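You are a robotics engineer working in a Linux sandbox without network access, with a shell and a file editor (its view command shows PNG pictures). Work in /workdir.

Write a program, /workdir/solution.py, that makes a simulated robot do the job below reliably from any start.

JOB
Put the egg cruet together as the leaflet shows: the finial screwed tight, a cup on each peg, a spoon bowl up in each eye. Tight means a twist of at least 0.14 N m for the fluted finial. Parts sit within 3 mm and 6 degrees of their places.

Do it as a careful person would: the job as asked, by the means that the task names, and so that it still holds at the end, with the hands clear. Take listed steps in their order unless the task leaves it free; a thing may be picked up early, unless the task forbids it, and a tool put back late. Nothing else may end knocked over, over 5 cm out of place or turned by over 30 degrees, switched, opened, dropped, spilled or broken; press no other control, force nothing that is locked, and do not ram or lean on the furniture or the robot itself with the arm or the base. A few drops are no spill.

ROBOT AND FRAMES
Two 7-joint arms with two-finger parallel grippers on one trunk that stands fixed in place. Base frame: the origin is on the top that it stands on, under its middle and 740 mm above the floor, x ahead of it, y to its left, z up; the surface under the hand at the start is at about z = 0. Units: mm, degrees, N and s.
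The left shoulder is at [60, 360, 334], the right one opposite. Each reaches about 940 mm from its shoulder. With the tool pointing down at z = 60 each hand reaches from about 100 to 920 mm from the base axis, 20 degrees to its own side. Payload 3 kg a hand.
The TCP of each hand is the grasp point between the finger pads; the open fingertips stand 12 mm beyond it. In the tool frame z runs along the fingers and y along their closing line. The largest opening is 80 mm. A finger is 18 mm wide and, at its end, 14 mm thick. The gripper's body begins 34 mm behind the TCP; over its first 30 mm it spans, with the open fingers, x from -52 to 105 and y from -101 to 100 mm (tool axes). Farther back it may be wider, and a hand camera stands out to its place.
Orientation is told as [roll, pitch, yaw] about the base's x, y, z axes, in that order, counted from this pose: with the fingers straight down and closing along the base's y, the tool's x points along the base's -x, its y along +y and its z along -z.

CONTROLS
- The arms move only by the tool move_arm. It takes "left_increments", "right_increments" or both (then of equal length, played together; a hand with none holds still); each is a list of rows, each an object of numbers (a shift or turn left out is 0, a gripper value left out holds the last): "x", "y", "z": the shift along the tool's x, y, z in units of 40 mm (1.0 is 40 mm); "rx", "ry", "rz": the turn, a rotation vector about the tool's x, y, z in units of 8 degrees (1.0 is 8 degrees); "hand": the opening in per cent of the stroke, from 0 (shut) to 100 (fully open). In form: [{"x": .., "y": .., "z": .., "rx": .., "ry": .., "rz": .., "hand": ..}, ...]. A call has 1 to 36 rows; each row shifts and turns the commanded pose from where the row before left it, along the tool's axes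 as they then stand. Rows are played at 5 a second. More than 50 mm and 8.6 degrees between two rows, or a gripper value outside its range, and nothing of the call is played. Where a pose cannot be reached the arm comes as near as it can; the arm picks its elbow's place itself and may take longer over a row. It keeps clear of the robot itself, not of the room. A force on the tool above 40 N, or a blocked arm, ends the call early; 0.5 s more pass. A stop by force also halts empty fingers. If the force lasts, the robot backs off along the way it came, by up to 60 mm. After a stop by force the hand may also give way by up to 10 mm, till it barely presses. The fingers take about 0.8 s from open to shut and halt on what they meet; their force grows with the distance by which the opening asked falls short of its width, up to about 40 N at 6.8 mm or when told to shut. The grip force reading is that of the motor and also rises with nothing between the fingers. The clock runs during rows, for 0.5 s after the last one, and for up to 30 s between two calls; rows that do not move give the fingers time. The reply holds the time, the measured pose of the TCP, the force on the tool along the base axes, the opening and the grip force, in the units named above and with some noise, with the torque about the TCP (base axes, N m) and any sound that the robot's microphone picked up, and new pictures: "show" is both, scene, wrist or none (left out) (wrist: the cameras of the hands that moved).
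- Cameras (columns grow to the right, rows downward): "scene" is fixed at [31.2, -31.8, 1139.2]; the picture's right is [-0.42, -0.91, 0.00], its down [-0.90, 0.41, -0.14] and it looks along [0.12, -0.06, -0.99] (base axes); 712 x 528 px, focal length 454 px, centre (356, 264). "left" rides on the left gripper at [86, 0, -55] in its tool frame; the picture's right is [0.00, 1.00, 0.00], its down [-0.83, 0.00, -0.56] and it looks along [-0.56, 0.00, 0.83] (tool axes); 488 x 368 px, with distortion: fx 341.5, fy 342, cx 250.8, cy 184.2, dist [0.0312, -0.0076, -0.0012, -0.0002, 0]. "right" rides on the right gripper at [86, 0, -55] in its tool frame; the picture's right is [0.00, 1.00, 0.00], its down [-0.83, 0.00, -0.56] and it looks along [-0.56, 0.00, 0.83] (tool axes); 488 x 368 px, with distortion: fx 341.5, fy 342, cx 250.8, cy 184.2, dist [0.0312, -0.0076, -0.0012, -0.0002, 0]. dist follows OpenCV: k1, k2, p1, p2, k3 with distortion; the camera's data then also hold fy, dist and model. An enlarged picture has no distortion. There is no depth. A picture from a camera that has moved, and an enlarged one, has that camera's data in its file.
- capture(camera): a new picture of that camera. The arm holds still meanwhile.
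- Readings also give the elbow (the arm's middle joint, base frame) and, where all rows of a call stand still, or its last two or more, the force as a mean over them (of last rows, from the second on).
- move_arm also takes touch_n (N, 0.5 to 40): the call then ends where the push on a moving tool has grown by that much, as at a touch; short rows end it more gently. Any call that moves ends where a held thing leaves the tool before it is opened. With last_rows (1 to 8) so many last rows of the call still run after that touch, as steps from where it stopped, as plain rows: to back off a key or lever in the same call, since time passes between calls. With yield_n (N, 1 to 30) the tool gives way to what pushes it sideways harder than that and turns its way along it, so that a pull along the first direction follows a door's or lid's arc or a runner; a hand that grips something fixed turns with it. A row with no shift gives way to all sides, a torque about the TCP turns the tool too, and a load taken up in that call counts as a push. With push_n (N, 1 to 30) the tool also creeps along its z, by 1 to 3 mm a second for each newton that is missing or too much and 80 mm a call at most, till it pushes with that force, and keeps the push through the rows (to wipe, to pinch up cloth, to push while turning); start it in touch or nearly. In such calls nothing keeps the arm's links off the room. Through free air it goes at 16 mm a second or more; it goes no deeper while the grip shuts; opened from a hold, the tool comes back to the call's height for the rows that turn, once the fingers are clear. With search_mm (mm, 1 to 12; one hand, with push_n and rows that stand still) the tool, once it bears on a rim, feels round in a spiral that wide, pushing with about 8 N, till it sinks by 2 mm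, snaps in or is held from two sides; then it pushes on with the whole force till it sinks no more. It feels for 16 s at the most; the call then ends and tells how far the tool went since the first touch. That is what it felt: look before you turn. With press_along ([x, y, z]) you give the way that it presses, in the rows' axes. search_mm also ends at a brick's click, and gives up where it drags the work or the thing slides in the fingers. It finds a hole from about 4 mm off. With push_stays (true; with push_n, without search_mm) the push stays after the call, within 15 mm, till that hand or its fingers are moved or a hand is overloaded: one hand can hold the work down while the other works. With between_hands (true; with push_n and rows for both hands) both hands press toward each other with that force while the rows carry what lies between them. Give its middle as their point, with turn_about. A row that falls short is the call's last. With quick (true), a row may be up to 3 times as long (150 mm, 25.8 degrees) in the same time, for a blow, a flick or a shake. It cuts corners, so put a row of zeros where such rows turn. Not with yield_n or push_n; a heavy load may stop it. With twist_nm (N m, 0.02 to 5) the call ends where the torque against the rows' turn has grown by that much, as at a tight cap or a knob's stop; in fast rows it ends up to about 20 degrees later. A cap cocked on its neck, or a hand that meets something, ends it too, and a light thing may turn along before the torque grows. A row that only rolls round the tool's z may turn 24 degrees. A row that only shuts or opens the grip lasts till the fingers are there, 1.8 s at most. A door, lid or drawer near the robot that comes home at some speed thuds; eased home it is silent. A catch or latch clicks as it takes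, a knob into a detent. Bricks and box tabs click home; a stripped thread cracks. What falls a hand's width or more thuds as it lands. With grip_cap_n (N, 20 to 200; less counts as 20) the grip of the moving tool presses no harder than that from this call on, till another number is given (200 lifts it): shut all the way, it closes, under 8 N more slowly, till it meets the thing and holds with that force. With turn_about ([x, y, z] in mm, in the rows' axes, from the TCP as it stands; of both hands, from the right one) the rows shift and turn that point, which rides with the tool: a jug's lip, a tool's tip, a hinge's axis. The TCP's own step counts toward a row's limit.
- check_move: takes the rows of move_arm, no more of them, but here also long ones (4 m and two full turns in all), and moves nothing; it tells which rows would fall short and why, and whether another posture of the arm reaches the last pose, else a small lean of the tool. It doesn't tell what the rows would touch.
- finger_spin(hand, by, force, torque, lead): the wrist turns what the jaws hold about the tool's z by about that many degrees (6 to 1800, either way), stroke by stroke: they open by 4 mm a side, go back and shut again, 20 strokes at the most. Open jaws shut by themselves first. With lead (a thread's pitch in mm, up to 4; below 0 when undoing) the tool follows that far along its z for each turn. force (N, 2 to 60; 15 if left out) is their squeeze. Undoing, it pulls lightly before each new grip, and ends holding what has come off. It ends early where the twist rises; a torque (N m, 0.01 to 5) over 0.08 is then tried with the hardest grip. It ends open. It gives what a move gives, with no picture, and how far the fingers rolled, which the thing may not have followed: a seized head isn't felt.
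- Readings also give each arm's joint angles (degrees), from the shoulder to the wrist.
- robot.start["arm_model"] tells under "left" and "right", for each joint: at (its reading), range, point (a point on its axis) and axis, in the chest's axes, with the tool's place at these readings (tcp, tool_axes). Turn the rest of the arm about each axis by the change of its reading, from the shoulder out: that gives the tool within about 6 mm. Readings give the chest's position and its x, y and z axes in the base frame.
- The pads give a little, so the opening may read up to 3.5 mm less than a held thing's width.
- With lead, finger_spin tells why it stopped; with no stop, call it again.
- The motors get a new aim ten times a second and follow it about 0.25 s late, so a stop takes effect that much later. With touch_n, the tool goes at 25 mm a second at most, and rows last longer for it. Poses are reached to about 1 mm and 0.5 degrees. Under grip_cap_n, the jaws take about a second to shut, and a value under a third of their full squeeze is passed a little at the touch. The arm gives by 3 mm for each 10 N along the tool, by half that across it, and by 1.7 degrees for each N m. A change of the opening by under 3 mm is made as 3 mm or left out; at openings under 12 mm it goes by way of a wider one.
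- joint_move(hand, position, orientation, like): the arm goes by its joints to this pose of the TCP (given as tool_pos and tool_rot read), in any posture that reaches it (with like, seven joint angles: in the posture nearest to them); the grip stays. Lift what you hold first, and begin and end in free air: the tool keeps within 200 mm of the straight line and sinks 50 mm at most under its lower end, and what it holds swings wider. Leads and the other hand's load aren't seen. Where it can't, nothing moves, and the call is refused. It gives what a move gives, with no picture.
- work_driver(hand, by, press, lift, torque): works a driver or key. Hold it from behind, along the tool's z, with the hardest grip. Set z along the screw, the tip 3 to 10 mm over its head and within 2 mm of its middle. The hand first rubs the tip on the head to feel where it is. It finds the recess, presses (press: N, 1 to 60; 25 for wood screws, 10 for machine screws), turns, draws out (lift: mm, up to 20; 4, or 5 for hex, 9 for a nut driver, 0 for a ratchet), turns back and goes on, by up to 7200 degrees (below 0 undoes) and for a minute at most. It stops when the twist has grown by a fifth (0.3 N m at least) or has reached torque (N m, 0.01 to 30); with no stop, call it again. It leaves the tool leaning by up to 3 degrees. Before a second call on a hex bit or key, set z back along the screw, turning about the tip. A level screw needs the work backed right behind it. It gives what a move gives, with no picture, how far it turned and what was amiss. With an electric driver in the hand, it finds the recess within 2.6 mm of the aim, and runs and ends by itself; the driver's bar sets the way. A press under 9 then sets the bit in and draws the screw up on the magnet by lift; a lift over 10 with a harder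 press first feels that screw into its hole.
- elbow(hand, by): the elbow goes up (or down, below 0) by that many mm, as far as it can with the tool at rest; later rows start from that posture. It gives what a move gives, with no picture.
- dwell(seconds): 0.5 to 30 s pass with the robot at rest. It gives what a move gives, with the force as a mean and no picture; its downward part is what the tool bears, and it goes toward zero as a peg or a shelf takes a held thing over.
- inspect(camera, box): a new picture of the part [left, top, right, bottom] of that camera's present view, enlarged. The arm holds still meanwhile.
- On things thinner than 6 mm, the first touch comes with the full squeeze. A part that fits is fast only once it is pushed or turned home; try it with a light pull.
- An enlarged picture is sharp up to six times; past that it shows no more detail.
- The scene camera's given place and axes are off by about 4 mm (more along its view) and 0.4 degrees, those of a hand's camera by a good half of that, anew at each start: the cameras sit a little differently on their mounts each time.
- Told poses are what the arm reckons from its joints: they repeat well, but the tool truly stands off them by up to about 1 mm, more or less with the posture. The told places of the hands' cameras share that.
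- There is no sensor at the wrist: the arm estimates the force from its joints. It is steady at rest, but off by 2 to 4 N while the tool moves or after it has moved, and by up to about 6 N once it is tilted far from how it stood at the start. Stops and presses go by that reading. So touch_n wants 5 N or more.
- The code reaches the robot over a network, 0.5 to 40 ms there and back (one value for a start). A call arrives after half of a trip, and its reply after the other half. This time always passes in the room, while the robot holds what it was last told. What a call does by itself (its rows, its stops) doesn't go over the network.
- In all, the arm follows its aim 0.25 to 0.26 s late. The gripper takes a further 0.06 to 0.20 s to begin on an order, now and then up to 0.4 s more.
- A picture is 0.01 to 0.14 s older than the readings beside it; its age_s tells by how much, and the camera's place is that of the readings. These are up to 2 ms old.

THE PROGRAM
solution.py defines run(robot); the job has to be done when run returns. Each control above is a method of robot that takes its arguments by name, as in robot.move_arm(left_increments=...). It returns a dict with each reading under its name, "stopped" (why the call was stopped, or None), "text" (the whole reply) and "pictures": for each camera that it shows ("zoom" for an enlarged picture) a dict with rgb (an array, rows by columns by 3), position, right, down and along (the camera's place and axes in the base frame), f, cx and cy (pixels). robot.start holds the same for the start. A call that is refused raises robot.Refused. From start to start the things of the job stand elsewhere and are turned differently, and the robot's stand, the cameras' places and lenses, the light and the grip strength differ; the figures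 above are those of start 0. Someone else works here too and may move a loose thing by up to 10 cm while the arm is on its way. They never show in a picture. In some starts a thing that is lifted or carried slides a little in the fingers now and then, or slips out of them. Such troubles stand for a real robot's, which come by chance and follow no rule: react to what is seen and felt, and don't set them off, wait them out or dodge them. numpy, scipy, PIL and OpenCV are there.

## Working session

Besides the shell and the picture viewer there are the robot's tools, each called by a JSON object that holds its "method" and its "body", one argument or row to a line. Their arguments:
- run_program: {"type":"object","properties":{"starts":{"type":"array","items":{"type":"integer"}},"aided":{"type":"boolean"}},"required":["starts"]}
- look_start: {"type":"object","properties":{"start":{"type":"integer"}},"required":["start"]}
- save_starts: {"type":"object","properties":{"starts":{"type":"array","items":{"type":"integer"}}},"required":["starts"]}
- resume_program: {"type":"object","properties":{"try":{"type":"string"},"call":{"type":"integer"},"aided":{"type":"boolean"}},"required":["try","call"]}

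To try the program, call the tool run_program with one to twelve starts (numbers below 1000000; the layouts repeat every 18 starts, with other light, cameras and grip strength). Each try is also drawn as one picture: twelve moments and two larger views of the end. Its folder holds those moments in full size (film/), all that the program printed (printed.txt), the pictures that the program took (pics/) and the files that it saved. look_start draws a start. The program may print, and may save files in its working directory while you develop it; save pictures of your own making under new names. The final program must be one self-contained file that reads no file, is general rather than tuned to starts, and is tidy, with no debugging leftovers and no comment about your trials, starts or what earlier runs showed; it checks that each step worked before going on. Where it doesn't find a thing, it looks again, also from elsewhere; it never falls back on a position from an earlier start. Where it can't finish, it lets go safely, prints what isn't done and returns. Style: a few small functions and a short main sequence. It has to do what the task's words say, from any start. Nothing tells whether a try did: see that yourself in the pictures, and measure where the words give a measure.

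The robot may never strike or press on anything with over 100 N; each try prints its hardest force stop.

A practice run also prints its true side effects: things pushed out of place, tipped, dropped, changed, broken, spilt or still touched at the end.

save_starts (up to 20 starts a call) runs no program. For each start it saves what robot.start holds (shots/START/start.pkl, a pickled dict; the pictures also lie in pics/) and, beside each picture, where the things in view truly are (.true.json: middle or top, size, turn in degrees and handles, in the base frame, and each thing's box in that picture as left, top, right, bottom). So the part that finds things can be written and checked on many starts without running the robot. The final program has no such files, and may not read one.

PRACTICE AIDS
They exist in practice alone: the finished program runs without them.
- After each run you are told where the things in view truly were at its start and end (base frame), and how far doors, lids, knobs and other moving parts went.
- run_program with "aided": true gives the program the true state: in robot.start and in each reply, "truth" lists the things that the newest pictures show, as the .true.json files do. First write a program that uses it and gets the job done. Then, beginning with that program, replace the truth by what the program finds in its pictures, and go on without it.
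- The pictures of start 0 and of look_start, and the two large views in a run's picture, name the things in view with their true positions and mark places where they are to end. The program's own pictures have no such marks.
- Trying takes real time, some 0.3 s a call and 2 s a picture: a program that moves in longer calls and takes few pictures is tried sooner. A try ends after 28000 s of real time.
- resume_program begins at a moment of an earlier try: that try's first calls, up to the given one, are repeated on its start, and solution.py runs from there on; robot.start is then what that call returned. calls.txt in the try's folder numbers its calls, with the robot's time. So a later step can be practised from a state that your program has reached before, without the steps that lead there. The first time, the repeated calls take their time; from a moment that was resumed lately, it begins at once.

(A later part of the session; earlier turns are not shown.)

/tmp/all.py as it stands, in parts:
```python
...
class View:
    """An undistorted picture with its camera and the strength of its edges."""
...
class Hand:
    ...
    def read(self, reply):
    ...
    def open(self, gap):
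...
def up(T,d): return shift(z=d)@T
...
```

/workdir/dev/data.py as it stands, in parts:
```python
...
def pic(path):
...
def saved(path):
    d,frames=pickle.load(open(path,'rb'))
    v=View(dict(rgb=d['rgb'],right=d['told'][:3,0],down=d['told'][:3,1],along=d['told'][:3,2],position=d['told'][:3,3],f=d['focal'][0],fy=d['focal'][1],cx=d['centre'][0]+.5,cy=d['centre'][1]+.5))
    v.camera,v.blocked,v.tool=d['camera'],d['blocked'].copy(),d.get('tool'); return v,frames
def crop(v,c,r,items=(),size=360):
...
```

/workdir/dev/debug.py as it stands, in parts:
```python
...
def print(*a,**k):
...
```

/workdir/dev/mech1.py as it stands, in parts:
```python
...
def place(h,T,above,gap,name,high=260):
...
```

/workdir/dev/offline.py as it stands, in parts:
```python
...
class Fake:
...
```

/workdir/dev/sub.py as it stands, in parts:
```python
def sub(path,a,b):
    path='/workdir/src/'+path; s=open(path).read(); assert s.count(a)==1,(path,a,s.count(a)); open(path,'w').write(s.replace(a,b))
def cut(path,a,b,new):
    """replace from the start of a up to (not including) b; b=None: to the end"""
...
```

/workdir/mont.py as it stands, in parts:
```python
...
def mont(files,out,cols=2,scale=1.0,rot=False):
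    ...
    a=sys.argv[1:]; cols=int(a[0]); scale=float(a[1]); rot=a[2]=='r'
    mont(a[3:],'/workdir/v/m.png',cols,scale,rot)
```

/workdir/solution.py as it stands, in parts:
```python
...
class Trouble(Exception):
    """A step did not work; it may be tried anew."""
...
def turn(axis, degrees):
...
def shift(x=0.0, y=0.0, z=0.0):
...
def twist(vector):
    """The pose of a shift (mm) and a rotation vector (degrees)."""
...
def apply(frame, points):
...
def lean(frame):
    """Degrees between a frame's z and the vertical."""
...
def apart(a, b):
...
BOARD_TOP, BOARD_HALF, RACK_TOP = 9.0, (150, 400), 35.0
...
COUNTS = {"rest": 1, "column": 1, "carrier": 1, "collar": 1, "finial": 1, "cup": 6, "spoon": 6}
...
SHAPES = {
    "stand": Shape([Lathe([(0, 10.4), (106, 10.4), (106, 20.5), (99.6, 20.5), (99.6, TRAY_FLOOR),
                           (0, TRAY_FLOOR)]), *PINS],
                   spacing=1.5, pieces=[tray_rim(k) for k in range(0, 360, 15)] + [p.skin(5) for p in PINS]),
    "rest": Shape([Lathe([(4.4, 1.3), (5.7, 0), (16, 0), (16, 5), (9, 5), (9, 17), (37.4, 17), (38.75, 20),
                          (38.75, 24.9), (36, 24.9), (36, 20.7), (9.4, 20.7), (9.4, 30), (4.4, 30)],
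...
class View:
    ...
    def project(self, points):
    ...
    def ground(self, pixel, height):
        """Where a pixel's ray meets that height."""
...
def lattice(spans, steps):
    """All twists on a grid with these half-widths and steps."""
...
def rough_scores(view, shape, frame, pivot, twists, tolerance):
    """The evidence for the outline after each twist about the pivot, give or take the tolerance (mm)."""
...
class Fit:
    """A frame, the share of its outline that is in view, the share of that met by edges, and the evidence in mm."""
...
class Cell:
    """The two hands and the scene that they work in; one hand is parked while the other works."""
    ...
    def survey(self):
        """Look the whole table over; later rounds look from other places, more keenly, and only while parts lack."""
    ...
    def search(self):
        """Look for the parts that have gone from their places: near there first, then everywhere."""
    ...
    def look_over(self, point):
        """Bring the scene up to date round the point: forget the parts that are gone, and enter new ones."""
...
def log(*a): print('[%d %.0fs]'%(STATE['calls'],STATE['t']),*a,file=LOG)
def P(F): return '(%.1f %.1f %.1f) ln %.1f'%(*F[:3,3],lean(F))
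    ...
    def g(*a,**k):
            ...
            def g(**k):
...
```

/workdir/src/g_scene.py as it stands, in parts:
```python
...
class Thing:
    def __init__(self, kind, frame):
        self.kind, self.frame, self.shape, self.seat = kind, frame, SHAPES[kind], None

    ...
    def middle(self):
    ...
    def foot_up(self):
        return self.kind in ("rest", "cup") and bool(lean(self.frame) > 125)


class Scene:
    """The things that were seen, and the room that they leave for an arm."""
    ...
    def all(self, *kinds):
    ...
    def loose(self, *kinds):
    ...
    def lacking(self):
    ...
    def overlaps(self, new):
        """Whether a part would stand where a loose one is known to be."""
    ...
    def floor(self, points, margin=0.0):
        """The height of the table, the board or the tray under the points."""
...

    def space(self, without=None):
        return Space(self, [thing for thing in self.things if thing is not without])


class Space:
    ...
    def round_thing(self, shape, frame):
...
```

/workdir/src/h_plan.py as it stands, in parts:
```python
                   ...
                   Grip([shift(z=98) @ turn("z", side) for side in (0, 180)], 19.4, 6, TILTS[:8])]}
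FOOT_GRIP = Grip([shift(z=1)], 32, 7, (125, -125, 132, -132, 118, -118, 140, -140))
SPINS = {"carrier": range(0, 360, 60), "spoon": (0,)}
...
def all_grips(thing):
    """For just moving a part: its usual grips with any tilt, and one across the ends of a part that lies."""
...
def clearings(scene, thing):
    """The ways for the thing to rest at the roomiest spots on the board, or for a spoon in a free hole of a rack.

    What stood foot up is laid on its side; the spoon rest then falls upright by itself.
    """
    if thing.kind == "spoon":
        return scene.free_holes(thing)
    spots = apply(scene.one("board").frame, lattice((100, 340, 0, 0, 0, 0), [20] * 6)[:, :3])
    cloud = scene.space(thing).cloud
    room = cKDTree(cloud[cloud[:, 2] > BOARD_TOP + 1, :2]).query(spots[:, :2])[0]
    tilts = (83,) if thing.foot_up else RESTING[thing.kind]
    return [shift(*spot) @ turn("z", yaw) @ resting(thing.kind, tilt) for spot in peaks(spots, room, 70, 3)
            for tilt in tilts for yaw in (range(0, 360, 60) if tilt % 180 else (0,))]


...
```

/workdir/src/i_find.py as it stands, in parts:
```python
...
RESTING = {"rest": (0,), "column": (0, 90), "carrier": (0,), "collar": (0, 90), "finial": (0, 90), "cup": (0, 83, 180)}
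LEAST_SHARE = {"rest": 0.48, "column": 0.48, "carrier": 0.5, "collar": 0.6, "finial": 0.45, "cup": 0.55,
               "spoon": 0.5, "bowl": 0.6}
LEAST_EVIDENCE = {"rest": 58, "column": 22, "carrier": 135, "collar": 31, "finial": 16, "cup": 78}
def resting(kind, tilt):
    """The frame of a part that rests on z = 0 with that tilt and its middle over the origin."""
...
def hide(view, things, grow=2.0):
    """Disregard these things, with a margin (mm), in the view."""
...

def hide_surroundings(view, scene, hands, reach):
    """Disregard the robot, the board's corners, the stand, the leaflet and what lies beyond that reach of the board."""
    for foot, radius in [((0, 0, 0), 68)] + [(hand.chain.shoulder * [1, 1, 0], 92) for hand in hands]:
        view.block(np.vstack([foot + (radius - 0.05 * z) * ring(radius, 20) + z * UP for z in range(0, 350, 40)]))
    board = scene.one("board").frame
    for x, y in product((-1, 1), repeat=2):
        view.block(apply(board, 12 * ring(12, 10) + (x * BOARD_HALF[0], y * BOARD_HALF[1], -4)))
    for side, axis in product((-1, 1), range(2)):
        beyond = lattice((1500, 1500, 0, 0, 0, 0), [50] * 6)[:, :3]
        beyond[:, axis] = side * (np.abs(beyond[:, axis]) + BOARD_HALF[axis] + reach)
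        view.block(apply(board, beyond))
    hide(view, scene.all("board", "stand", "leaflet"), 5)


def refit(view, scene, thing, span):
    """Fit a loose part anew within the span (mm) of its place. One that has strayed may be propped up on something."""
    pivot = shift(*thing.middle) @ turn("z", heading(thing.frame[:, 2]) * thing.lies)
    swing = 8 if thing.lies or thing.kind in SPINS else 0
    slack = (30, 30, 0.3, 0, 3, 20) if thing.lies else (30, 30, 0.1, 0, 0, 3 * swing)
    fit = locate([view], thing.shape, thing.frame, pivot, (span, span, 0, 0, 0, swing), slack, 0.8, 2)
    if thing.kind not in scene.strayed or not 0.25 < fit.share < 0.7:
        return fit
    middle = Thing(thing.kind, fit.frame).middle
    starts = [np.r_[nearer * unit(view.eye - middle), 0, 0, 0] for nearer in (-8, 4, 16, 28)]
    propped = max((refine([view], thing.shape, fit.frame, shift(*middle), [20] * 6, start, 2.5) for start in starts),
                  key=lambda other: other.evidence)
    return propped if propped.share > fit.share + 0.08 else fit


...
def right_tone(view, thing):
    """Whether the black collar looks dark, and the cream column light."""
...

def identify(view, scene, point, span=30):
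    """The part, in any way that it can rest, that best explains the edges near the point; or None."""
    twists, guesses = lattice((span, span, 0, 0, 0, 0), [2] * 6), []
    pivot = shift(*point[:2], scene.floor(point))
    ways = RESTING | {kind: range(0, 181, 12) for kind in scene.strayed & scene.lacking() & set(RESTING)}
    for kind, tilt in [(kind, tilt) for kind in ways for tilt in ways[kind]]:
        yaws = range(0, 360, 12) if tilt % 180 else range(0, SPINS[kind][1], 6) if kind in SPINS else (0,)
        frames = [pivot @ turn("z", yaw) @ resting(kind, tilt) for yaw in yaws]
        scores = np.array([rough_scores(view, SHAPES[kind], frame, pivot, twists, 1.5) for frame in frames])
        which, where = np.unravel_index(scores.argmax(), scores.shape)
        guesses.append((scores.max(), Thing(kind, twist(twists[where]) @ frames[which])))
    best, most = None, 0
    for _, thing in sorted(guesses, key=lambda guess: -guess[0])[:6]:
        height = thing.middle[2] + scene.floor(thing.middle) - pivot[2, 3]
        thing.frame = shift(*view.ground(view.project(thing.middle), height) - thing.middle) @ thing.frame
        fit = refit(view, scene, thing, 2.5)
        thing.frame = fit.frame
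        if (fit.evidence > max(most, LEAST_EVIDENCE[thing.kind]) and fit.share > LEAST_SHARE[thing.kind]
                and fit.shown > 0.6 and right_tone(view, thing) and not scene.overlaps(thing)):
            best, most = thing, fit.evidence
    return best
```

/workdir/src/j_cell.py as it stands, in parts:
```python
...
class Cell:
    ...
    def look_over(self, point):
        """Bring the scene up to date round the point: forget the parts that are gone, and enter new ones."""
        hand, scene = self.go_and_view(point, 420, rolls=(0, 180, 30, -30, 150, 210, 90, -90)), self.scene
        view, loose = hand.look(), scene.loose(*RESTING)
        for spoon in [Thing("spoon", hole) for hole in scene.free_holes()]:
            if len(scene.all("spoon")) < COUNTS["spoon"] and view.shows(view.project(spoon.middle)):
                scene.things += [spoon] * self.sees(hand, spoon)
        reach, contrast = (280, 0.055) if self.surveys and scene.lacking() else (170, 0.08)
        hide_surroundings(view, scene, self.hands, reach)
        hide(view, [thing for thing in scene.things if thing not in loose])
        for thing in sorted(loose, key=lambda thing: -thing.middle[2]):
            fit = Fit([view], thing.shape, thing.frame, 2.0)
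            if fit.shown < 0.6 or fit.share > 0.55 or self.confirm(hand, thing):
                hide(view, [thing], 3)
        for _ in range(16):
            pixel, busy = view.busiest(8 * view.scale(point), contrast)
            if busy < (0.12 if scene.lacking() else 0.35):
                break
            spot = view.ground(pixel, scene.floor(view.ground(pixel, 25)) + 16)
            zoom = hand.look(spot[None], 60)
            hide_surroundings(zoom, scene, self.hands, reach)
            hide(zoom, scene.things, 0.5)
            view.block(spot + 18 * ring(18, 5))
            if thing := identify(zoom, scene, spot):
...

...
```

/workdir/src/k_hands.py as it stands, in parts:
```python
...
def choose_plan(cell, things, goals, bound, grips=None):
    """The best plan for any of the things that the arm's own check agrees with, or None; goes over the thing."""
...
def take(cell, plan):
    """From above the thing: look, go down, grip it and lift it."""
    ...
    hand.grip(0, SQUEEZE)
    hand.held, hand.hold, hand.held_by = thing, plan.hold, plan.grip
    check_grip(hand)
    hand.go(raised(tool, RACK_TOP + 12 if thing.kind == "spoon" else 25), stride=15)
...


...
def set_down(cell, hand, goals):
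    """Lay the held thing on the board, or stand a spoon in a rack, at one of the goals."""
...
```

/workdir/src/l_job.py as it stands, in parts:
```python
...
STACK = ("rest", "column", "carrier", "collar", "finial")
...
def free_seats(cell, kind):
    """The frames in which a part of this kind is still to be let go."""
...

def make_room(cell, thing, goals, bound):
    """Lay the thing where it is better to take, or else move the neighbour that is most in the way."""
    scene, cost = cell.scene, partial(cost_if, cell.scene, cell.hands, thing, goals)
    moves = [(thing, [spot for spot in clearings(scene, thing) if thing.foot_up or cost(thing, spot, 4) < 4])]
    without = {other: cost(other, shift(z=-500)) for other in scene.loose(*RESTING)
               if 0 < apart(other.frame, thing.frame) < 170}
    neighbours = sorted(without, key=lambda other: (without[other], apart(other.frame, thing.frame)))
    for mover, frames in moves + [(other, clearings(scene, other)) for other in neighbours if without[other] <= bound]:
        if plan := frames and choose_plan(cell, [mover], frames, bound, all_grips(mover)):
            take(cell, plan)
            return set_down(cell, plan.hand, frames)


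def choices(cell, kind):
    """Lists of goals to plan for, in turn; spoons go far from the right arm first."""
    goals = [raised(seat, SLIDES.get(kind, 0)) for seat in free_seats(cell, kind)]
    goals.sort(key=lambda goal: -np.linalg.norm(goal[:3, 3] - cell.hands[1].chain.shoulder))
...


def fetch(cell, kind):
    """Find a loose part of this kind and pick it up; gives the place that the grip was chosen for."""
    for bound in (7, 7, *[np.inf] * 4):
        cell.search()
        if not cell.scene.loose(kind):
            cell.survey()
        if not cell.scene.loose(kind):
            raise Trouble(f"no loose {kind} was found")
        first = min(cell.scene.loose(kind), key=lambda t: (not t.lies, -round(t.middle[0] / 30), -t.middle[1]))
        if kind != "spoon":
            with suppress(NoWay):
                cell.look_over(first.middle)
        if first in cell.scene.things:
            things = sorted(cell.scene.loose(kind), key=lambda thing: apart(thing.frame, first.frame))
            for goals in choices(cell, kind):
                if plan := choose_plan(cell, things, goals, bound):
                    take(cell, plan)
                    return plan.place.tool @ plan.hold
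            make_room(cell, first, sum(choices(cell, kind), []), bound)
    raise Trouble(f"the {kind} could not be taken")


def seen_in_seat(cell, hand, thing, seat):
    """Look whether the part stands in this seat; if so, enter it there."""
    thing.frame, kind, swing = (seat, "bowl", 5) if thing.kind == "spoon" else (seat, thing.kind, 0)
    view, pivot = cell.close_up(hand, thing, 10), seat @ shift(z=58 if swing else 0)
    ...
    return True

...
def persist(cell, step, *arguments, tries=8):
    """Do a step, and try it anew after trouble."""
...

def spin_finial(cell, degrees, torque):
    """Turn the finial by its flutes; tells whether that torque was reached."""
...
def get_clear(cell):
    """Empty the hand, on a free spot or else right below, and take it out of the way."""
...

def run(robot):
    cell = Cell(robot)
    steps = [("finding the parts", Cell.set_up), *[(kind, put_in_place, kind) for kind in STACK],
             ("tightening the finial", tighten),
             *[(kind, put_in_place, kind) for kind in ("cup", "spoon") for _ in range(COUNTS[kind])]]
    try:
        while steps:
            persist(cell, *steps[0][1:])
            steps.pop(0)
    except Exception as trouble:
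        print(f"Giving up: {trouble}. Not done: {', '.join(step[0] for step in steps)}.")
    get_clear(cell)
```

```bash
cd /workdir; for r in 150 153 155; do echo "== $r"; sed -n '/DROPPED/,$p' runs/041_start$r/log.txt | grep -E "DROPPED|TRUTH|identify|choose_plan (rest|col|cup)|!!|make_room|sees" | grep -v "test drop\|TRUTH.*leaflet" | cut -c1-150 | awk '!s[$3 $4 $5 $6 $7 $8]++' | head -42; done
```

```text
== 150
[110 229s] DROPPED rest row 18 of 20 (356 -122 189) yaw -59 tilt 52 gap 0.0
[130 269s] TRUTH spoon rest [394.0, -99.0, 41.0] tilt 172 yaw -58.0
[133 269s] identify [392. -99.] -> ('rest', [394.1, -98.7, 39.2], 171) cpu 10
[148 310s] choose_plan rest [394. -99.  39.] right cost 0.2 | (394 -98 60) yaw -149 tilt -46 -> (456 -460 47) yaw -1 tilt 40 cpu 3
[150 312s]   sees rest d [-4.4 -0.3  0.3  0.   1.2 -1.7] share 0.34 shown 0.77 ev -3 (388.9 -102.4 54.4) ln 172.6
[150 312s] !! Trying anew: the rest is not where it was seen
[159 325s] identify [ 391. -100.] -> ('rest', [394.7, -98.5, 40.0], 172) cpu 11
[177 367s] choose_plan rest [395. -98.  40.] left cost 0.3 | (395 -99 61) yaw -168 tilt -47 -> (286 121 47) yaw -58 tilt 40 cpu 4
[179 368s]   sees rest d [-1.6  0.4  0.3  0.   0.2 -1.5] share 0.62 shown 0.78 ev 61 (391.4 -100.1 55.1) ln 172.1
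[198 398s] make_room done cpu 5
[201 403s] TRUTH spoon rest [319.0, 150.0, 24.0] tilt 0 yaw 86.0
[203 403s]   sees rest d [ 8.   3.1 -0.  -0.   0.5  6.9] share 0.07 shown 1.00 ev -104 (277.8 133.3 45.2) ln 83.5
[205 403s] identify [321. 150.] -> ('rest', [319.0, 149.7, 27.3], 0) cpu 10
[216 426s] choose_plan rest [319. 150.  27.] left cost 3.9 | (319 147 48) yaw -75 tilt 52 -> (357 -120 61) yaw 0 tilt 52 cpu 2
[218 428s]   sees rest d [ 0.3 -0.3 -0.   0.   0.  -0. ] share 0.49 shown 0.77 ev 51 (319.2 149.4 12.2) ln 0.3
[238 463s] TRUTH spoon rest [354.0, -120.0, 40.0] tilt 0 yaw 161.0
[252 485s] choose_plan column [375.  68.  29.] right cost 0.9 | (377 68 32) yaw 29 tilt 52 -> (356 -117 79) yaw 74 tilt 52 cpu 2
[254 487s]   sees column d [-0.3 -0.4  0.   0.  -0.  -0. ] share 0.75 shown 1.00 ev 67 (374.8 67.2 9.0) ln 0.0
[264 502s] DROPPED column row 17 of 21 (372 23 187) yaw 39 tilt 50 gap 0.0
[270 510s] TRUTH cream column [399.0, 40.0, 20.0] tilt 90 yaw 17.0
[273 510s] identify [383.  34.] -> ('column', [399.5, 39.4, 26.5], 89) cpu 7
[293 550s] choose_plan column [400.  39.  27.] left cost 0.2 | (402 39 33) yaw 177 tilt -28 -> (362 -120 79) yaw 0 tilt 60 cpu 1
[295 551s]   sees column d [ 7.3 -1.6 -0.  -0.   2.2  2.2] share 0.36 shown 1.00 ev 2 (386.8 37.6 26.8) ln 91.0
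[295 551s] !! Trying anew: there is no room for the fingers at the column
[307 571s] choose_plan column [400.  39.  20.] left cost 0.2 | (403 38 27) yaw 177 tilt -29 -> (362 -120 79) yaw 0 tilt 59 cpu 0
[309 573s]   sees column d [-0.2  0.5 -0.   0.   0.1  0. ] share 0.82 shown 1.00 ev 74 (379.6 40.3 19.6) ln 89.8
[335 623s] TRUTH cream column [355.0, -121.0, 75.0] tilt 0 yaw 178.0
[346 643s]   sees carrier d [-1.1  0.2 -0.   0.  -0.   0.1] share 0.60 shown 1.00 ev 226 (434.1 -320.5 9.0) ln 0.0
[368 676s] TRUTH spoon carrier [354.0, -120.0, 103.0] tilt 0 yaw -150.0
[379 699s] choose_plan collar [276.   7.  16.] left cost 0.6 | (275 5 24) yaw -75 tilt 15 -> (355 -120 133) yaw -60 tilt 14 cpu 2
[381 700s]   sees collar d [-2.   0.3  0.  -0.  -0.  -0. ] share 0.86 shown 1.00 ev 82 (273.6 7.0 9.0) ln 0.0
[404 736s] TRUTH black collar [355.0, -119.0, 118.0] tilt 0 yaw 25.0
[418 767s]   sees finial d [ 1.1  0.1 -0.1  0.  -0.9  0.7] share 0.67 shown 1.00 ev 44 (315.5 -299.8 21.6) ln 89.9
[496 1039s] choose_plan cup [478. 325.  19.] left cost 0.6 | (478 347 28) yaw -91 tilt -23 -> (361 -41 76) yaw 29 tilt 60 cpu 3
[498 1040s]   sees cup d [-0.3  2.6 -0.9 -0.   0.   0.2] share 0.76 shown 1.00 ev 170 (474.5 297.6 15.2) ln 83.6
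[522 1078s] TRUTH plated egg cup [356.0, -45.0, 52.0] tilt 0 yaw 156.0
[522 1078s] TRUTH fluted finial [355.0, -120.0, 146.0] tilt 0 yaw -26.0
[530 1087s] choose_plan cup [350. 220.  36.] left cost 0.1 | (352 219 60) yaw 0 tilt 44 -> (422 -83 76) yaw -30 tilt 45 cpu 2
[532 1088s]   sees cup d [-0.6 -0.3 -0.   0.   0.   0. ] share 0.94 shown 1.00 ev 192 (349.3 219.6 9.0) ln 0.0
[542 1108s] DROPPED cup row 17 of 26 (437 -9 133) yaw -22 tilt 45 gap 0.5
[548 1116s] TRUTH plated egg cup [436.0, 22.0, 36.0] tilt 0 yaw -110.0
[550 1116s] identify [443.  17.] -> ('cup', [436.5, 21.8, 36.0], 0) cpu 9
== 153
[119 259s] DROPPED rest row 20 of 28 (391 -87 216) yaw -67 tilt 49 gap 0.0
[125 268s] TRUTH spoon rest [432.0, -54.0, 44.0] tilt 72 yaw -149.0
[260 902s] !! Trying anew: no loose rest was found
[320 1214s] identify [420. -66.] -> ('rest', [432.7, -55.7, 44.2], 73) cpu 5
[328 1231s] make_room done cpu 4
[341 1260s] choose_plan column [383.  41.  29.] left cost 0.7 | (384 40 33) yaw -15 tilt 14 -> (455 179 33) yaw -30 tilt 14 cpu 1
[343 1262s]   sees column d [-3.2 -2.  -0.  -0.  -0.   0. ] share 0.82 shown 1.00 ev 74 (380.0 39.0 9.0) ln 0.0
[353 1278s] DROPPED column row 5 of 13 (428 116 99) yaw -23 tilt 14 gap 0.0
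[359 1288s] TRUTH cream column [419.0, 47.0, 20.0] tilt 90 yaw 32.0
[363 1288s] identify [431.  33.] -> ('column', [420.1, 49.0, 21.2], 92) cpu 4
[386 1342s] choose_plan column [420.  49.  21.] right cost 0.0 | (420 49 27) yaw 31 tilt 15 -> (435 80 27) yaw -149 tilt 0 cpu 3
[388 1343s]   sees column d [ 1.3 -1.9 -0.4 -0.  -1.4  0.5] share 0.90 shown 1.00 ev 67 (408.4 63.8 20.9) ln 90.3
[408 1374s] make_room done cpu 8
[412 1385s] TRUTH cream column [431.0, 78.0, 20.0] tilt 90 yaw -150.0
[422 1404s] choose_plan column [431.  79.  21.] right cost 0.0 | (431 79 27) yaw -150 tilt -14 -> (434 79 27) yaw -150 tilt 0 cpu 2
[424 1406s]   sees column d [ 0.2  0.1 -0.5  0.   0.1  0.3] share 0.90 shown 1.00 ev 67 (421.4 95.8 20.2) ln 89.9
[444 1432s] make_room done cpu 7
[448 1443s] TRUTH cream column [437.0, 81.0, 20.0] tilt 90 yaw -150.0
[455 1462s] choose_plan column [437.  82.  21.] right cost 0.0 | (436 81 25) yaw -150 tilt 0 -> (434 80 25) yaw -149 tilt 0 cpu 2
[457 1464s]   sees column d [-0.1 -0.7 -0.2 -0.   0.   0.3] share 0.93 shown 1.00 ev 70 (447.2 64.8 20.5) ln 90.1
[487 1519s] choose_plan column [435.  80.  21.] right cost 0.0 | (434 80 25) yaw -149 tilt 0 -> (434 80 25) yaw -149 tilt 0 cpu 2
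[489 1520s]   sees column d [-0.6  0.3 -0.3  0.  -0.   0.3] share 0.92 shown 1.00 ev 69 (424.7 98.2 20.3) ln 90.0
[509 1547s] !! Trying anew: the rest could not be taken
[516 1561s] make_room done cpu 5
[532 1598s]   sees column d [ 0.1  0.5 -0.3 -0.   0.1 -0.2] share 0.93 shown 1.00 ev 70 (444.3 62.8 20.3) ln 90.1
[564 1655s]   sees column d [ 0.5 -0.  -0.1  0.   0.1 -0.4] share 0.93 shown 1.00 ev 70 (444.5 63.3 20.5) ln 90.1
[593 1708s]   sees column d [ 0.4 -0.2 -0.3 -0.  -0.  -0.4] share 0.92 shown 1.00 ev 69 (444.7 63.3 20.3) ln 90.0
[626 1766s]   sees column d [ 0.6 -0.2 -0.3  0.  -0.1 -0.3] share 0.92 shown 1.00 ev 69 (425.1 97.0 20.3) ln 89.9
[666 1840s]   sees column d [-0.  -0.3 -0.3  0.   0.  -0.3] share 0.92 shown 1.00 ev 68 (424.7 97.5 20.3) ln 90.0
[697 1894s]   sees column d [-0.1 -0.4 -0.3 -0.  -0.1  0.2] share 0.92 shown 1.00 ev 68 (424.4 97.4 20.3) ln 89.9
[727 1948s]   sees column d [-0.3 -0.2 -0.3  0.  -0.1  0.3] share 0.92 shown 1.00 ev 70 (424.4 97.7 20.3) ln 89.9
[758 2004s]   sees column d [-0.6  0.2 -0.2  0.  -0.1 -0. ] share 0.93 shown 1.00 ev 70 (424.8 98.2 20.3) ln 89.9
[797 2076s]   sees column d [ 0.4 -0.6 -0.3  0.  -0.1  0. ] share 0.91 shown 1.00 ev 68 (424.5 96.9 20.3) ln 89.9
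[828 2131s]   sees column d [-0.5  0.3 -0.2 -0.  -0.2  0.3] share 0.93 shown 1.00 ev 70 (424.8 98.1 20.3) ln 89.8
[857 2184s]   sees column d [-0.3  0.3 -0.3 -0.  -0.1 -0.2] share 0.93 shown 1.00 ev 70 (425.1 98.1 20.3) ln 89.9
[876 2209s] make_room done cpu 9
[889 2240s]   sees column d [-0.3 -0.3 -0.2  0.  -0.1 -0.1] share 0.93 shown 1.00 ev 70 (424.5 97.7 20.3) ln 89.9
[930 2314s]   sees column d [-0.1 -0.1 -0.3  0.   0.  -0.1] share 0.92 shown 1.00 ev 68 (424.8 97.6 20.3) ln 90.0
[961 2369s]   sees column d [-1.1 -0.6 -0.3  0.  -0.2  0.5] share 0.92 shown 1.00 ev 69 (423.6 98.2 20.2) ln 89.8
[993 2424s]   sees column d [-0.2 -0.  -0.3 -0.  -0.1  0.3] share 0.92 shown 1.00 ev 69 (424.6 97.7 20.2) ln 89.9
[1025 2480s]   sees column d [-1.  -0.4 -0.2 -0.  -0.3 -0.2] share 0.93 shown 1.00 ev 70 (424.0 98.2 20.3) ln 89.7
[1045 2505s] !! Giving up: the rest could not be taken. Not done: rest, column, carrier, collar, finial, tightening the finial, cup, cup, cup, cup, cu
== 155
[106 220s] DROPPED rest row 13 of 19 (376 5 218) yaw -63 tilt 51 gap 0.0
[112 229s] TRUTH spoon rest [409.0, 35.0, 40.0] tilt 0 yaw -76.0
[114 229s] identify [406.  34.] -> ('rest', [408.1, 35.2, 41.3], 0) cpu 11
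[124 252s] choose_plan rest [408.  35.  41.] left cost 4.0 | (410 34 62) yaw -27 tilt 52 -> (357 -19 61) yaw 0 tilt 52 cpu 2
[126 253s]   sees rest d [ 0.2 -0.1 -0.1 -0.  -0.   0. ] share 0.65 shown 0.76 ev 108 (408.3 35.2 26.2) ln 0.2
[150 292s] TRUTH spoon rest [355.0, -20.0, 40.0] tilt 0 yaw -46.0
[164 338s] choose_plan column [326. 189.  29.] right cost 0.6 | (326 189 33) yaw 44 tilt 14 -> (455 -359 33) yaw 0 tilt 14 cpu 2
[166 339s]   sees column d [ 1.4 -2.   0.  -0.   0.  -0. ] share 0.82 shown 1.00 ev 73 (327.6 187.4 9.0) ln 0.0
[184 368s] make_room done cpu 21
[188 375s] TRUTH cream column [454.0, -359.0, 29.0] tilt 0 yaw 155.0
[196 382s] choose_plan column [ 455. -360.   29.] right cost 0.5 | (457 -360 32) yaw -14 tilt 59 -> (356 -17 79) yaw 59 tilt 59 cpu 1
[198 384s]   sees column d [-2.2  0.6  0.   0.  -0.   0. ] share 0.80 shown 1.00 ev 81 (452.8 -359.3 9.0) ln 0.0
[206 401s] DROPPED column row 19 of 23 (355 -17 198) yaw 60 tilt 60 gap 0.0
[227 433s] TRUTH cream column [523.0, -95.0, 12.0] tilt 90 yaw 3.0
[313 658s] !! Trying anew: no loose column was found
[560 1312s] !! Giving up: no loose column was found. Not done: column, carrier, collar, finial, tightening the finial, cup, cup, cup, cup, cup, cup, s
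```

```bash
cd /workdir && sed -n '/^\[550 /,$p' runs/041_start150/log.txt | grep -E "DROPPED|TRUTH|identify|choose_plan cup|!!" | grep -v "test drop" | cut -c1-130 | head -24; cat > /tmp/t73.py <<'EOF'
exec(open('/workdir/dev/data.py').read())
ims=[]
def scan(run,P,first,nmax,zoom,r=60,skip=1):
    n=0
    for f in sorted(glob.glob('/workdir/runs/%s/pics/*.json'%run),key=lambda f:int(f.split('/')[-1].split('_')[0])):
        if 'true' in f or int(f.split('/')[-1].split('_')[0])<first: continue
        d=json.load(open(f))
        if 'position' not in d: continue
        ax=np.array([d[k] for k in('right','down','along')]).T; loc=(P-d['position'])@ax; px=loc[:2]/loc[2]*d['f']+[d['cx'],d['cy']]
        if (d['f']>600)==zoom and loc[2]>330 and (abs(px-[244,184])<[200,150]).all():
            n+=1
            if n%skip: continue
            v=View(pic(f[:-5])); im=crop(v,P,r,[],280); cv2.putText(im,f.split('/')[-1][:-5],(3,12),0,.45,(0,255,255)); ims.append(im)
            if n>=nmax*skip: break
import os
print([len(os.listdir('/workdir/runs/041_start%d/pics'%s)) for s in (150,153,155)], sorted(os.listdir('/workdir/runs/041_start155/pics'))[100:106])
scan('041_start155',np.array([523,-95,12.]),210,3,False); scan('041_start155',np.array([523,-95,12.]),210,3,True)
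scan('041_start153',np.array([432,-54,44.]),120,3,True); scan('041_start150',np.array([409,-122,56.]),900,3,False,90)
mont(ims,'/workdir/v/m.png',6)
EOF
rm -f v/m.png; python3 /tmp/t73.py
```

```text
[550 1116s] identify [443.  17.] -> ('cup', [436.5, 21.8, 36.0], 0) cpu 9
[565 1151s] choose_plan cup [436.  22.  36.] right cost 0.2 | (437 23 60) yaw 74 tilt 45 -> (422 -157 76) yaw 0 tilt 45 cpu 3
[577 1171s] DROPPED cup row 18 of 21 (422 -157 130) yaw 0 tilt 45 gap 0.0
[596 1203s] TRUTH plated egg cup [451.0, -108.0, 46.0] tilt 76 yaw 153.0
[604 1226s] identify [ 431. -125.] -> ('cup', [451.8, -108.5, 45.2], 75) cpu 10
[617 1271s] choose_plan cup [246. 265.  36.] right cost 0.4 | (247 265 60) yaw 0 tilt 44 -> (357 -196 76) yaw -30 tilt 45 cpu 8
[644 1319s] TRUTH plated egg cup [355.0, -195.0, 52.0] tilt 0 yaw -104.0
[657 1353s] choose_plan cup [ 452. -109.   45.] left cost 1.1 | (466 -91 57) yaw -130 tilt -23 -> (423 -76 77) yaw 59 tilt 52 cpu 
[681 1390s] TRUTH plated egg cup [421.0, -82.0, 52.0] tilt 0 yaw 22.0
[695 1419s] choose_plan cup [216.  45.  36.] right cost 0.4 | (216 46 60) yaw 60 tilt 37 -> (289 -80 76) yaw 119 tilt 38 cpu 6
[721 1455s] TRUTH plated egg cup [289.0, -82.0, 52.0] tilt 0 yaw 29.0
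[734 1482s] choose_plan cup [377. 324.  19.] left cost 3.5 | (379 348 28) yaw 84 tilt 53 -> (425 -162 77) yaw 134 tilt -30 cpu 4
[747 1509s] DROPPED cup row 48 of 53 (423 -162 210) yaw 134 tilt -30 gap 0.0
[767 1538s] TRUTH plated egg cup [408.0, -126.0, 56.0] tilt 34 yaw 12.0
[769 1538s] identify [ 427. -130.] -> ('cup', [407.8, -125.8, 55.9], 34) cpu 5
[785 1587s] choose_plan cup [535. 177.  19.] right cost 0.0 | (532 180 37) yaw 107 tilt 14 -> (415 222 47) yaw -30 tilt 0 cpu 1
[810 1627s] TRUTH plated egg cup [419.0, 219.0, 28.0] tilt 84 yaw 147.0
[817 1637s] choose_plan cup [421. 219.  28.] right cost 2.3 | (410 198 37) yaw 61 tilt -13 -> (423 -162 75) yaw -60 tilt 69 cpu 2
[843 1675s] TRUTH plated egg cup [421.0, -158.0, 52.0] tilt 0 yaw -7.0
[864 1840s] !! Trying anew: the cup could not be taken
[889 2038s] !! Trying anew: the cup could not be taken
[914 2237s] !! Trying anew: the cup could not be taken
[939 2435s] !! Trying anew: the cup could not be taken
[964 2634s] !! Trying anew: the cup could not be taken
[418, 522, 410] ['255_zoom.json', '255_zoom.png', '259_zoom.json', '259_zoom.png', '263_right.json', '263_right.png']
```

View /workdir/v/m.png

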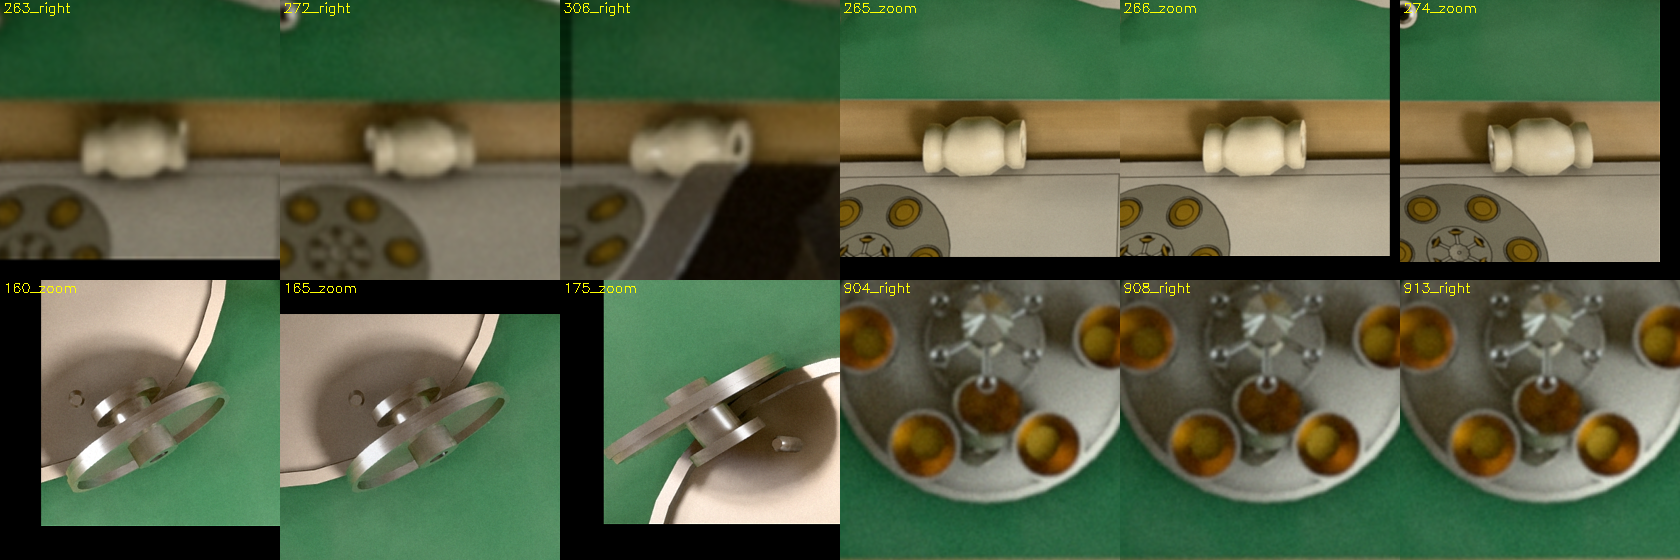

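```bash
cd /workdir && cat > /tmp/e5.py <<'EOF'
exec(open('/workdir/dev/sub.py').read())
sub('g_scene.py','''    def space(self, without=None):''','''    def on_tray(self, thing):
        return bool(self.floor(thing.middle, 15) > BOARD_TOP)

    def may_lean(self, thing):
        """Whether a part may have fallen so that the board's edge or another thing props it up."""
        return thing.kind in self.strayed and (np.ptp(self.floor(apply(thing.frame, thing.shape.hull), 2)) > 0
                                               or self.space(thing).round_thing(thing.shape, thing.frame) < 6)

    def space(self, without=None):''')
sub('g_scene.py','''        return self.kind in ("rest", "cup") and bool(lean(self.frame) > 125)
''','''        return bool(lean(self.frame) > {"rest": 45, "cup": 125}.get(self.kind, 181))
''')
sub('g_scene.py','self.kind, self.frame, self.shape, self.seat = kind, frame, SHAPES[kind], None','self.kind, self.frame, self.shape = kind, frame, SHAPES[kind]\n        self.seat, self.put_aside = None, False')
sub('h_plan.py','(125, -125, 132, -132, 118, -118, 140, -140)','(125, -125, 132, -132, 118, -118, 140, -140, 105, -105)')
for f in('g_scene.py','h_plan.py','l_job.py'):
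    s=open('/workdir/src/'+f).read().replace('foot_up','overturned'); open('/workdir/src/'+f,'w').write(s)
sub('h_plan.py','What stood foot up is laid on its side; the spoon rest then falls upright by itself.','What is overturned is laid on its side; the spoon rest then falls upright by itself.')
sub('i_find.py','''of its place. One that has strayed may be propped up on something."""''','''of its place; if it may lean, at any height and tilt too."""''')
sub('i_find.py','if thing.kind not in scene.strayed or not 0.25 < fit.share < 0.7:','if not (0.25 < fit.share < 0.7 and scene.may_lean(thing)):')
cut('i_find.py','def identify(',None,'''def guesses(view, scene, point, span=30):
    """For each kind of part and each way that it can rest, its rough score and its best place near the point."""
    twists, pivot = lattice((span, span, 0, 0, 0, 0), [2] * 6), shift(*point[:2], scene.floor(point))
    for kind, usual in RESTING.items():
        for tilt in {*usual, *range(0, 181, 12)} if kind in scene.strayed & scene.lacking() else usual:
            yaws = range(0, 360, 12) if tilt % 180 else range(0, SPINS[kind][1], 6) if kind in SPINS else (0,)
            frames = [pivot @ turn("z", yaw) @ resting(kind, tilt) for yaw in yaws]
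            scores = np.array([rough_scores(view, SHAPES[kind], frame, pivot, twists, 1.5) for frame in frames])
            which, where = np.unravel_index(scores.argmax(), scores.shape)
            thing = Thing(kind, twist(twists[where]) @ frames[which])
            height = thing.middle[2] + scene.floor(thing.middle) - pivot[2, 3]
            thing.frame = shift(*view.ground(view.project(thing.middle), height) - thing.middle) @ thing.frame
            if tilt in (*usual, 180) or scene.may_lean(thing):
                yield scores.max(), thing


def identify(view, scene, point):
    """The part that best explains the edges near the point, or None; one that may lean can be half hidden."""
    best, most = None, 0
    for _, thing in sorted(guesses(view, scene, point), key=lambda guess: -guess[0])[:6]:
        fit = refit(view, scene, thing, 2.5)
        thing.frame, leeway = fit.frame, 0.55 if thing.kind in scene.lacking() and scene.may_lean(thing) else 1
        if (fit.evidence > max(most, leeway * LEAST_EVIDENCE[thing.kind]) and fit.share > LEAST_SHARE[thing.kind]
                and fit.shown > leeway * 0.6 and right_tone(view, thing) and not scene.overlaps(thing)):
            best, most = thing, fit.evidence
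    return best
''')
sub('k_hands.py','''    hand.held, hand.hold, hand.held_by = thing, plan.hold, plan.grip
''','''    hand.held, hand.hold, hand.held_by, thing.seat = thing, plan.hold, plan.grip, None
''')
cut('l_job.py','def make_room(','def choices(','''def make_room(cell, thing, goals, bound):
    """Lay the thing where it is better to take, or else put aside the neighbour that is most in the way."""
    scene, cost = cell.scene, partial(cost_if, cell.scene, cell.hands, thing, goals)
    moves = [(thing, [spot for spot in clearings(scene, thing) if thing.overturned or cost(thing, spot, 4) < 4])]
    movable = scene.loose(*RESTING) + scene.all("cup") * scene.on_tray(thing)
    without = {other: cost(other, shift(z=-500)) for other in movable
               if 0 < apart(other.frame, thing.frame) < 170 and not other.put_aside}
    neighbours = sorted(without, key=lambda other: (without[other], apart(other.frame, thing.frame)))
    for mover, frames in moves + [(other, clearings(scene, other)) for other in neighbours if without[other] <= bound]:
        if plan := frames and choose_plan(cell, [mover], frames, bound, all_grips(mover)):
            take(cell, plan)
            mover.put_aside = True
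            return set_down(cell, plan.hand, frames)


''')
cut('l_job.py','def fetch(','def seen_in_seat(','''def fetch(cell, kind):
    """Find a loose part of this kind and pick it up; gives the place that the grip was chosen for."""
    scene = cell.scene
    for bound in (7, 7, *[np.inf] * 4):
        cell.search()
        if not scene.loose(kind):
            cell.survey()
        if not scene.loose(kind):
            raise Trouble(f"no loose {kind} was found")
        things = list(filter(scene.on_tray, scene.loose(kind))) or scene.loose(kind)
        first = min(things, key=lambda thing: (not thing.lies, -round(thing.middle[0] / 30), -thing.middle[1]))
        if kind != "spoon":
            with suppress(NoWay):
                cell.look_over(first.middle)
        if first in scene.things:
            things = sorted(set(things) & set(scene.things), key=lambda thing: apart(thing.frame, first.frame))
            for goals in choices(cell, kind):
                if plan := choose_plan(cell, things, goals, bound):
                    take(cell, plan)
                    return plan.place.tool @ plan.hold
            make_room(cell, first, sum(choices(cell, kind), []), bound)
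    raise Trouble(f"the {kind} could not be taken")


''')
cut('l_job.py','def run(robot):',None,'''def run(robot):
    cell = Cell(robot)
    steps = {"finding the parts": partial(persist, cell, Cell.set_up),
             **{f"placing the {kind}": partial(fill, cell, kind) for kind in STACK},
             "tightening the finial": partial(persist, cell, tighten),
             **{f"placing the {kind}s": partial(fill, cell, kind) for kind in ("cup", "spoon")}}
    try:
        for name in list(steps):
            steps[name]()
            del steps[name]
    except Exception as trouble:
        print(f"Giving up: {trouble}. Not done: {', '.join(steps)}.")
    get_clear(cell)
''')
sub('l_job.py','''def spin_finial(''','''def fill(cell, kind):
    """Put parts of this kind in place until none of their seats is free."""
    for _ in range(COUNTS[kind] + 4):
        persist(cell, put_in_place, kind)
    if free_seats(cell, kind):
        raise Trouble(f"a place for a {kind} is still empty")


def spin_finial(''')
EOF
python3 /tmp/e5.py && ./build.sh && cat > /tmp/t74.py <<'EOF'
exec(open('/workdir/dev/data.py').read())
import re
ims=[]; cell=Cell(Fake(5))
def scene(run,sy,kind):
    L=[l for l in open('/workdir/runs/%s/log.txt'%run) if 'find_leaflet' in l][-1]; p=np.array(re.search(r'\((.*?)\)',L)[1].split(),float)
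    sc=Scene(); st=shift(355,sy,9); sc.things=[Thing('stand',st),Thing('board',st),Thing('leaflet',shift(*p))]; sc.strayed={kind}; return sc
def scan(run,sy,P,kind,first,nmax):
    n=0; sc=scene(run,sy,kind); errs={}
    for f in sorted(glob.glob('/workdir/runs/%s/pics/*.json'%run),key=lambda f:int(f.split('/')[-1].split('_')[0])):
        if 'true' in f or int(f.split('/')[-1].split('_')[0])<first: continue
        d=json.load(open(f))
        if 'position' not in d: continue
        ax=np.array([d[k] for k in('right','down','along')]).T; loc=(P-d['position'])@ax; px=loc[:2]/loc[2]*d['f']+[d['cx'],d['cy']]
        if d['f']>600 and loc[2]>330 and (abs(px-[244,184])<[110,90]).all():
            v=View(pic(f[:-5])); hide_surroundings(v,sc,cell.hands,280); hide(v,sc.things,.5); t0=time.time()
            c=v.ground(np.array([244,184.]),P[2]); r=identify(v,sc,c); g=r and Fit([v],r.shape,r.frame)
            print(f[-14:],c.round(),r and (r.kind,r.middle.round(),round(lean(r.frame)),'%.2f %.2f %.0f'%(g.share,g.shown,g.evidence)),'%.0fs'%(time.time()-t0),flush=True)
            n+=1
            if n>=nmax: break
if sys.argv[1]=='a':
    scan('041_start155',-20,np.array([523,-95,12.]),'column',210,6)
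    v,fr=saved('/workdir/runs/041_start150/o218_sees_rest.pkl'); sc=scene('041_start150',-120,'rest'); sc.may_lean=lambda t:True; t=Thing('rest',fr[0])
    for z in (9,12.2):
        t.frame[2,3]=z; g=refit(v,sc,t,8); print(g.frame[:3,3].round(1),round(g.share,2),round(g.evidence))
else: scan('041_start153',-120,np.array([432,-54,44.]),'rest',120,8)
EOF
(python3 /tmp/t74.py a > /tmp/a.txt 2>&1 & python3 /tmp/t74.py b > /tmp/b.txt 2>&1; wait); cat /tmp/a.txt /tmp/b.txt; awk 'length > 120 {print FILENAME": "FNR": "length}' solution.py
```

```text
/265_zoom.json [509. -79.  12.] None 5s
/266_zoom.json [ 510. -120.   12.] None 5s
/274_zoom.json [ 513. -124.   12.] None 5s
/275_zoom.json [510. -82.  12.] None 5s
/309_zoom.json [512. -71.  12.] ('column', array([525., -98.,  12.]), 95, '0.73 0.35 20') 5s
/310_zoom.json [511. -71.  12.] None 5s
[319. 150.   9.] 0.84 178
[319.1 150.    9.2] 0.85 182
/160_zoom.json [419. -21.  44.] ('rest', array([435., -53.,  36.]), 72, '0.52 0.60 45') 7s
/165_zoom.json [444. -45.  44.] ('rest', array([435., -53.,  33.]), 71, '0.50 0.59 38') 7s
/175_zoom.json [444. -87.  44.] None 7s
/236_zoom.json [417. -60.  44.] ('rest', array([434., -53.,  44.]), 72, '0.48 0.63 39') 7s
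/307_zoom.json [417. -61.  44.] ('rest', array([435., -54.,  42.]), 72, '0.52 0.66 50') 6s
/309_zoom.json [425. -20.  44.] ('rest', array([435., -54.,  42.]), 72, '0.48 0.65 39') 7s
/310_zoom.json [449. -46.  44.] ('rest', array([435., -54.,  42.]), 72, '0.51 0.65 47') 7s
/374_zoom.json [421. -68.  44.] ('rest', array([432., -56.,  43.]), 73, '0.61 0.61 72') 7s
```

```bash
cd /workdir && cat > /tmp/e6.py <<'EOF'
exec(open('/workdir/dev/sub.py').read())
sub('i_find.py','def hide_surroundings(view, scene, hands, reach):','def hide_surroundings(view, scene, hands, reach, grow=5.0):')
sub('i_find.py','''"leaflet"), 5)''','''"leaflet"), grow)''')
sub('j_cell.py','''            hide_surroundings(zoom, scene, self.hands, reach)
''','''            hide_surroundings(zoom, scene, self.hands, reach, 0 if scene.strayed & scene.lacking() else 5)
''')
EOF
python3 /tmp/e6.py; sed -i 's/hide_surroundings(v,sc,cell.hands,280)/hide_surroundings(v,sc,cell.hands,280,0)/' /tmp/t74.py; (python3 /tmp/t74.py a > /tmp/a.txt 2>&1 & python3 /tmp/t74.py b > /tmp/b.txt 2>&1; wait); cat /tmp/a.txt /tmp/b.txt
(timeout 400 python3 /tmp/t72.py "[('rest',(432,46),72,-59),('rest',(450,140),38,0),('column',(520,-95),90,93)]" > /tmp/a.txt 2>&1 &
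timeout 400 python3 /tmp/t72.py "[('cup',(300,-20),30,0),('cup',(400,-50),45,180),('cup',(385,32),34,240)]" > /tmp/b.txt 2>&1; wait); cat /tmp/a.txt /tmp/b.txt
```

```text
/265_zoom.json [509. -79.  12.] ('column', array([507., -96.,  43.]), 54, '0.51 0.63 15') 5s
/266_zoom.json [ 510. -120.   12.] ('column', array([525., -97.,  12.]), 86, '0.73 0.50 27') 5s
/274_zoom.json [ 513. -124.   12.] ('column', array([525., -96.,  12.]), 86, '0.73 0.51 28') 5s
/275_zoom.json [510. -82.  12.] ('column', array([524., -97.,  18.]), 92, '0.83 0.52 35') 5s
/309_zoom.json [512. -71.  12.] ('column', array([523., -94.,  19.]), 90, '0.79 0.55 36') 5s
/310_zoom.json [511. -71.  12.] ('column', array([523., -94.,  19.]), 90, '0.80 0.55 37') 5s
[319. 150.   9.] 0.84 178
[319.1 150.    9.2] 0.85 182
/160_zoom.json [419. -21.  44.] ('rest', array([436., -53.,  29.]), 71, '0.51 0.80 57') 8s
/165_zoom.json [444. -45.  44.] ('rest', array([436., -53.,  29.]), 71, '0.53 0.81 64') 8s
/175_zoom.json [444. -87.  44.] None 7s
/236_zoom.json [417. -60.  44.] ('rest', array([434., -53.,  44.]), 72, '0.48 0.84 52') 7s
/307_zoom.json [417. -61.  44.] ('rest', array([435., -54.,  43.]), 72, '0.50 0.79 55') 7s
/309_zoom.json [425. -20.  44.] None 7s
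/310_zoom.json [449. -46.  44.] None 7s
/374_zoom.json [421. -68.  44.] None 8s
rest (432, 46) 72 -59 -20
  take column [488.  55.  29.] right 2.3 w 22 (488 54 33) yaw -12 tilt 14 -> (455 -360 33) yaw 0 tilt 14 lean 0 4s
the rest could not be taken 6s
rest (450, 140) 38 0 -20
  take rest [450. 140.  31.] right 4.7 w 18.6 (461 140 48) yaw 180 tilt 13 -> (356 -17 61) yaw 59 tilt 52 lean 0 1s
column (520, -95) 90 93 -20
  take column [520. -95.  12.] right 10.0 w 40.0 (518 -95 18) yaw -167 tilt 30 -> (435 157 27) yaw 90 tilt 0 lean 90 39s
  take column [435. 160.  21.] right 2.1 w 22 (437 160 26) yaw -180 tilt -10 -> (357 -14 78) yaw 60 tilt 80 lean 0 40s
cup (300, -20) 30 0 -20
  take cup [290.  17.  52.] right 0.4 w 43 (289 19 76) yaw 105 tilt 45 -> (257 320 60) yaw 0 tilt 45 lean 0 37s
  take cup [290. -58.  53.] left 0.4 w 43 (288 -58 76) yaw -135 tilt 38 -> (396 239 60) yaw -15 tilt 38 lean 0 49s
  take cup [300. -20.  57.] right 4.9 w 43 (309 -19 78) yaw 166 tilt 40 -> (356 57 75) yaw 59 tilt 70 lean 0 51s
cup (400, -50) 45 180 -20
  take cup [355. -95.  52.] left 0.2 w 43 (355 -97 76) yaw -90 tilt 45 -> (438 320 33) yaw 180 tilt -38 lean 83 40s
  take cup [290. -58.  53.] left 0.6 w 43 (289 -58 77) yaw -105 tilt 29 -> (454 -358 60) yaw 119 tilt 29 lean 0 53s
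  take cup [290.  17.  52.] right 0.3 w 43 (289 19 76) yaw 105 tilt 45 -> (336 201 60) yaw 29 tilt 45 lean 0 67s
the cup could not be taken 83s
cup (385, 32) 34 240 -20
  take cup [385.  32.  57.] right 2.9 w 43 (379 23 77) yaw 59 tilt 45 -> (355 57 75) yaw 74 tilt 79 lean 0 2s
```

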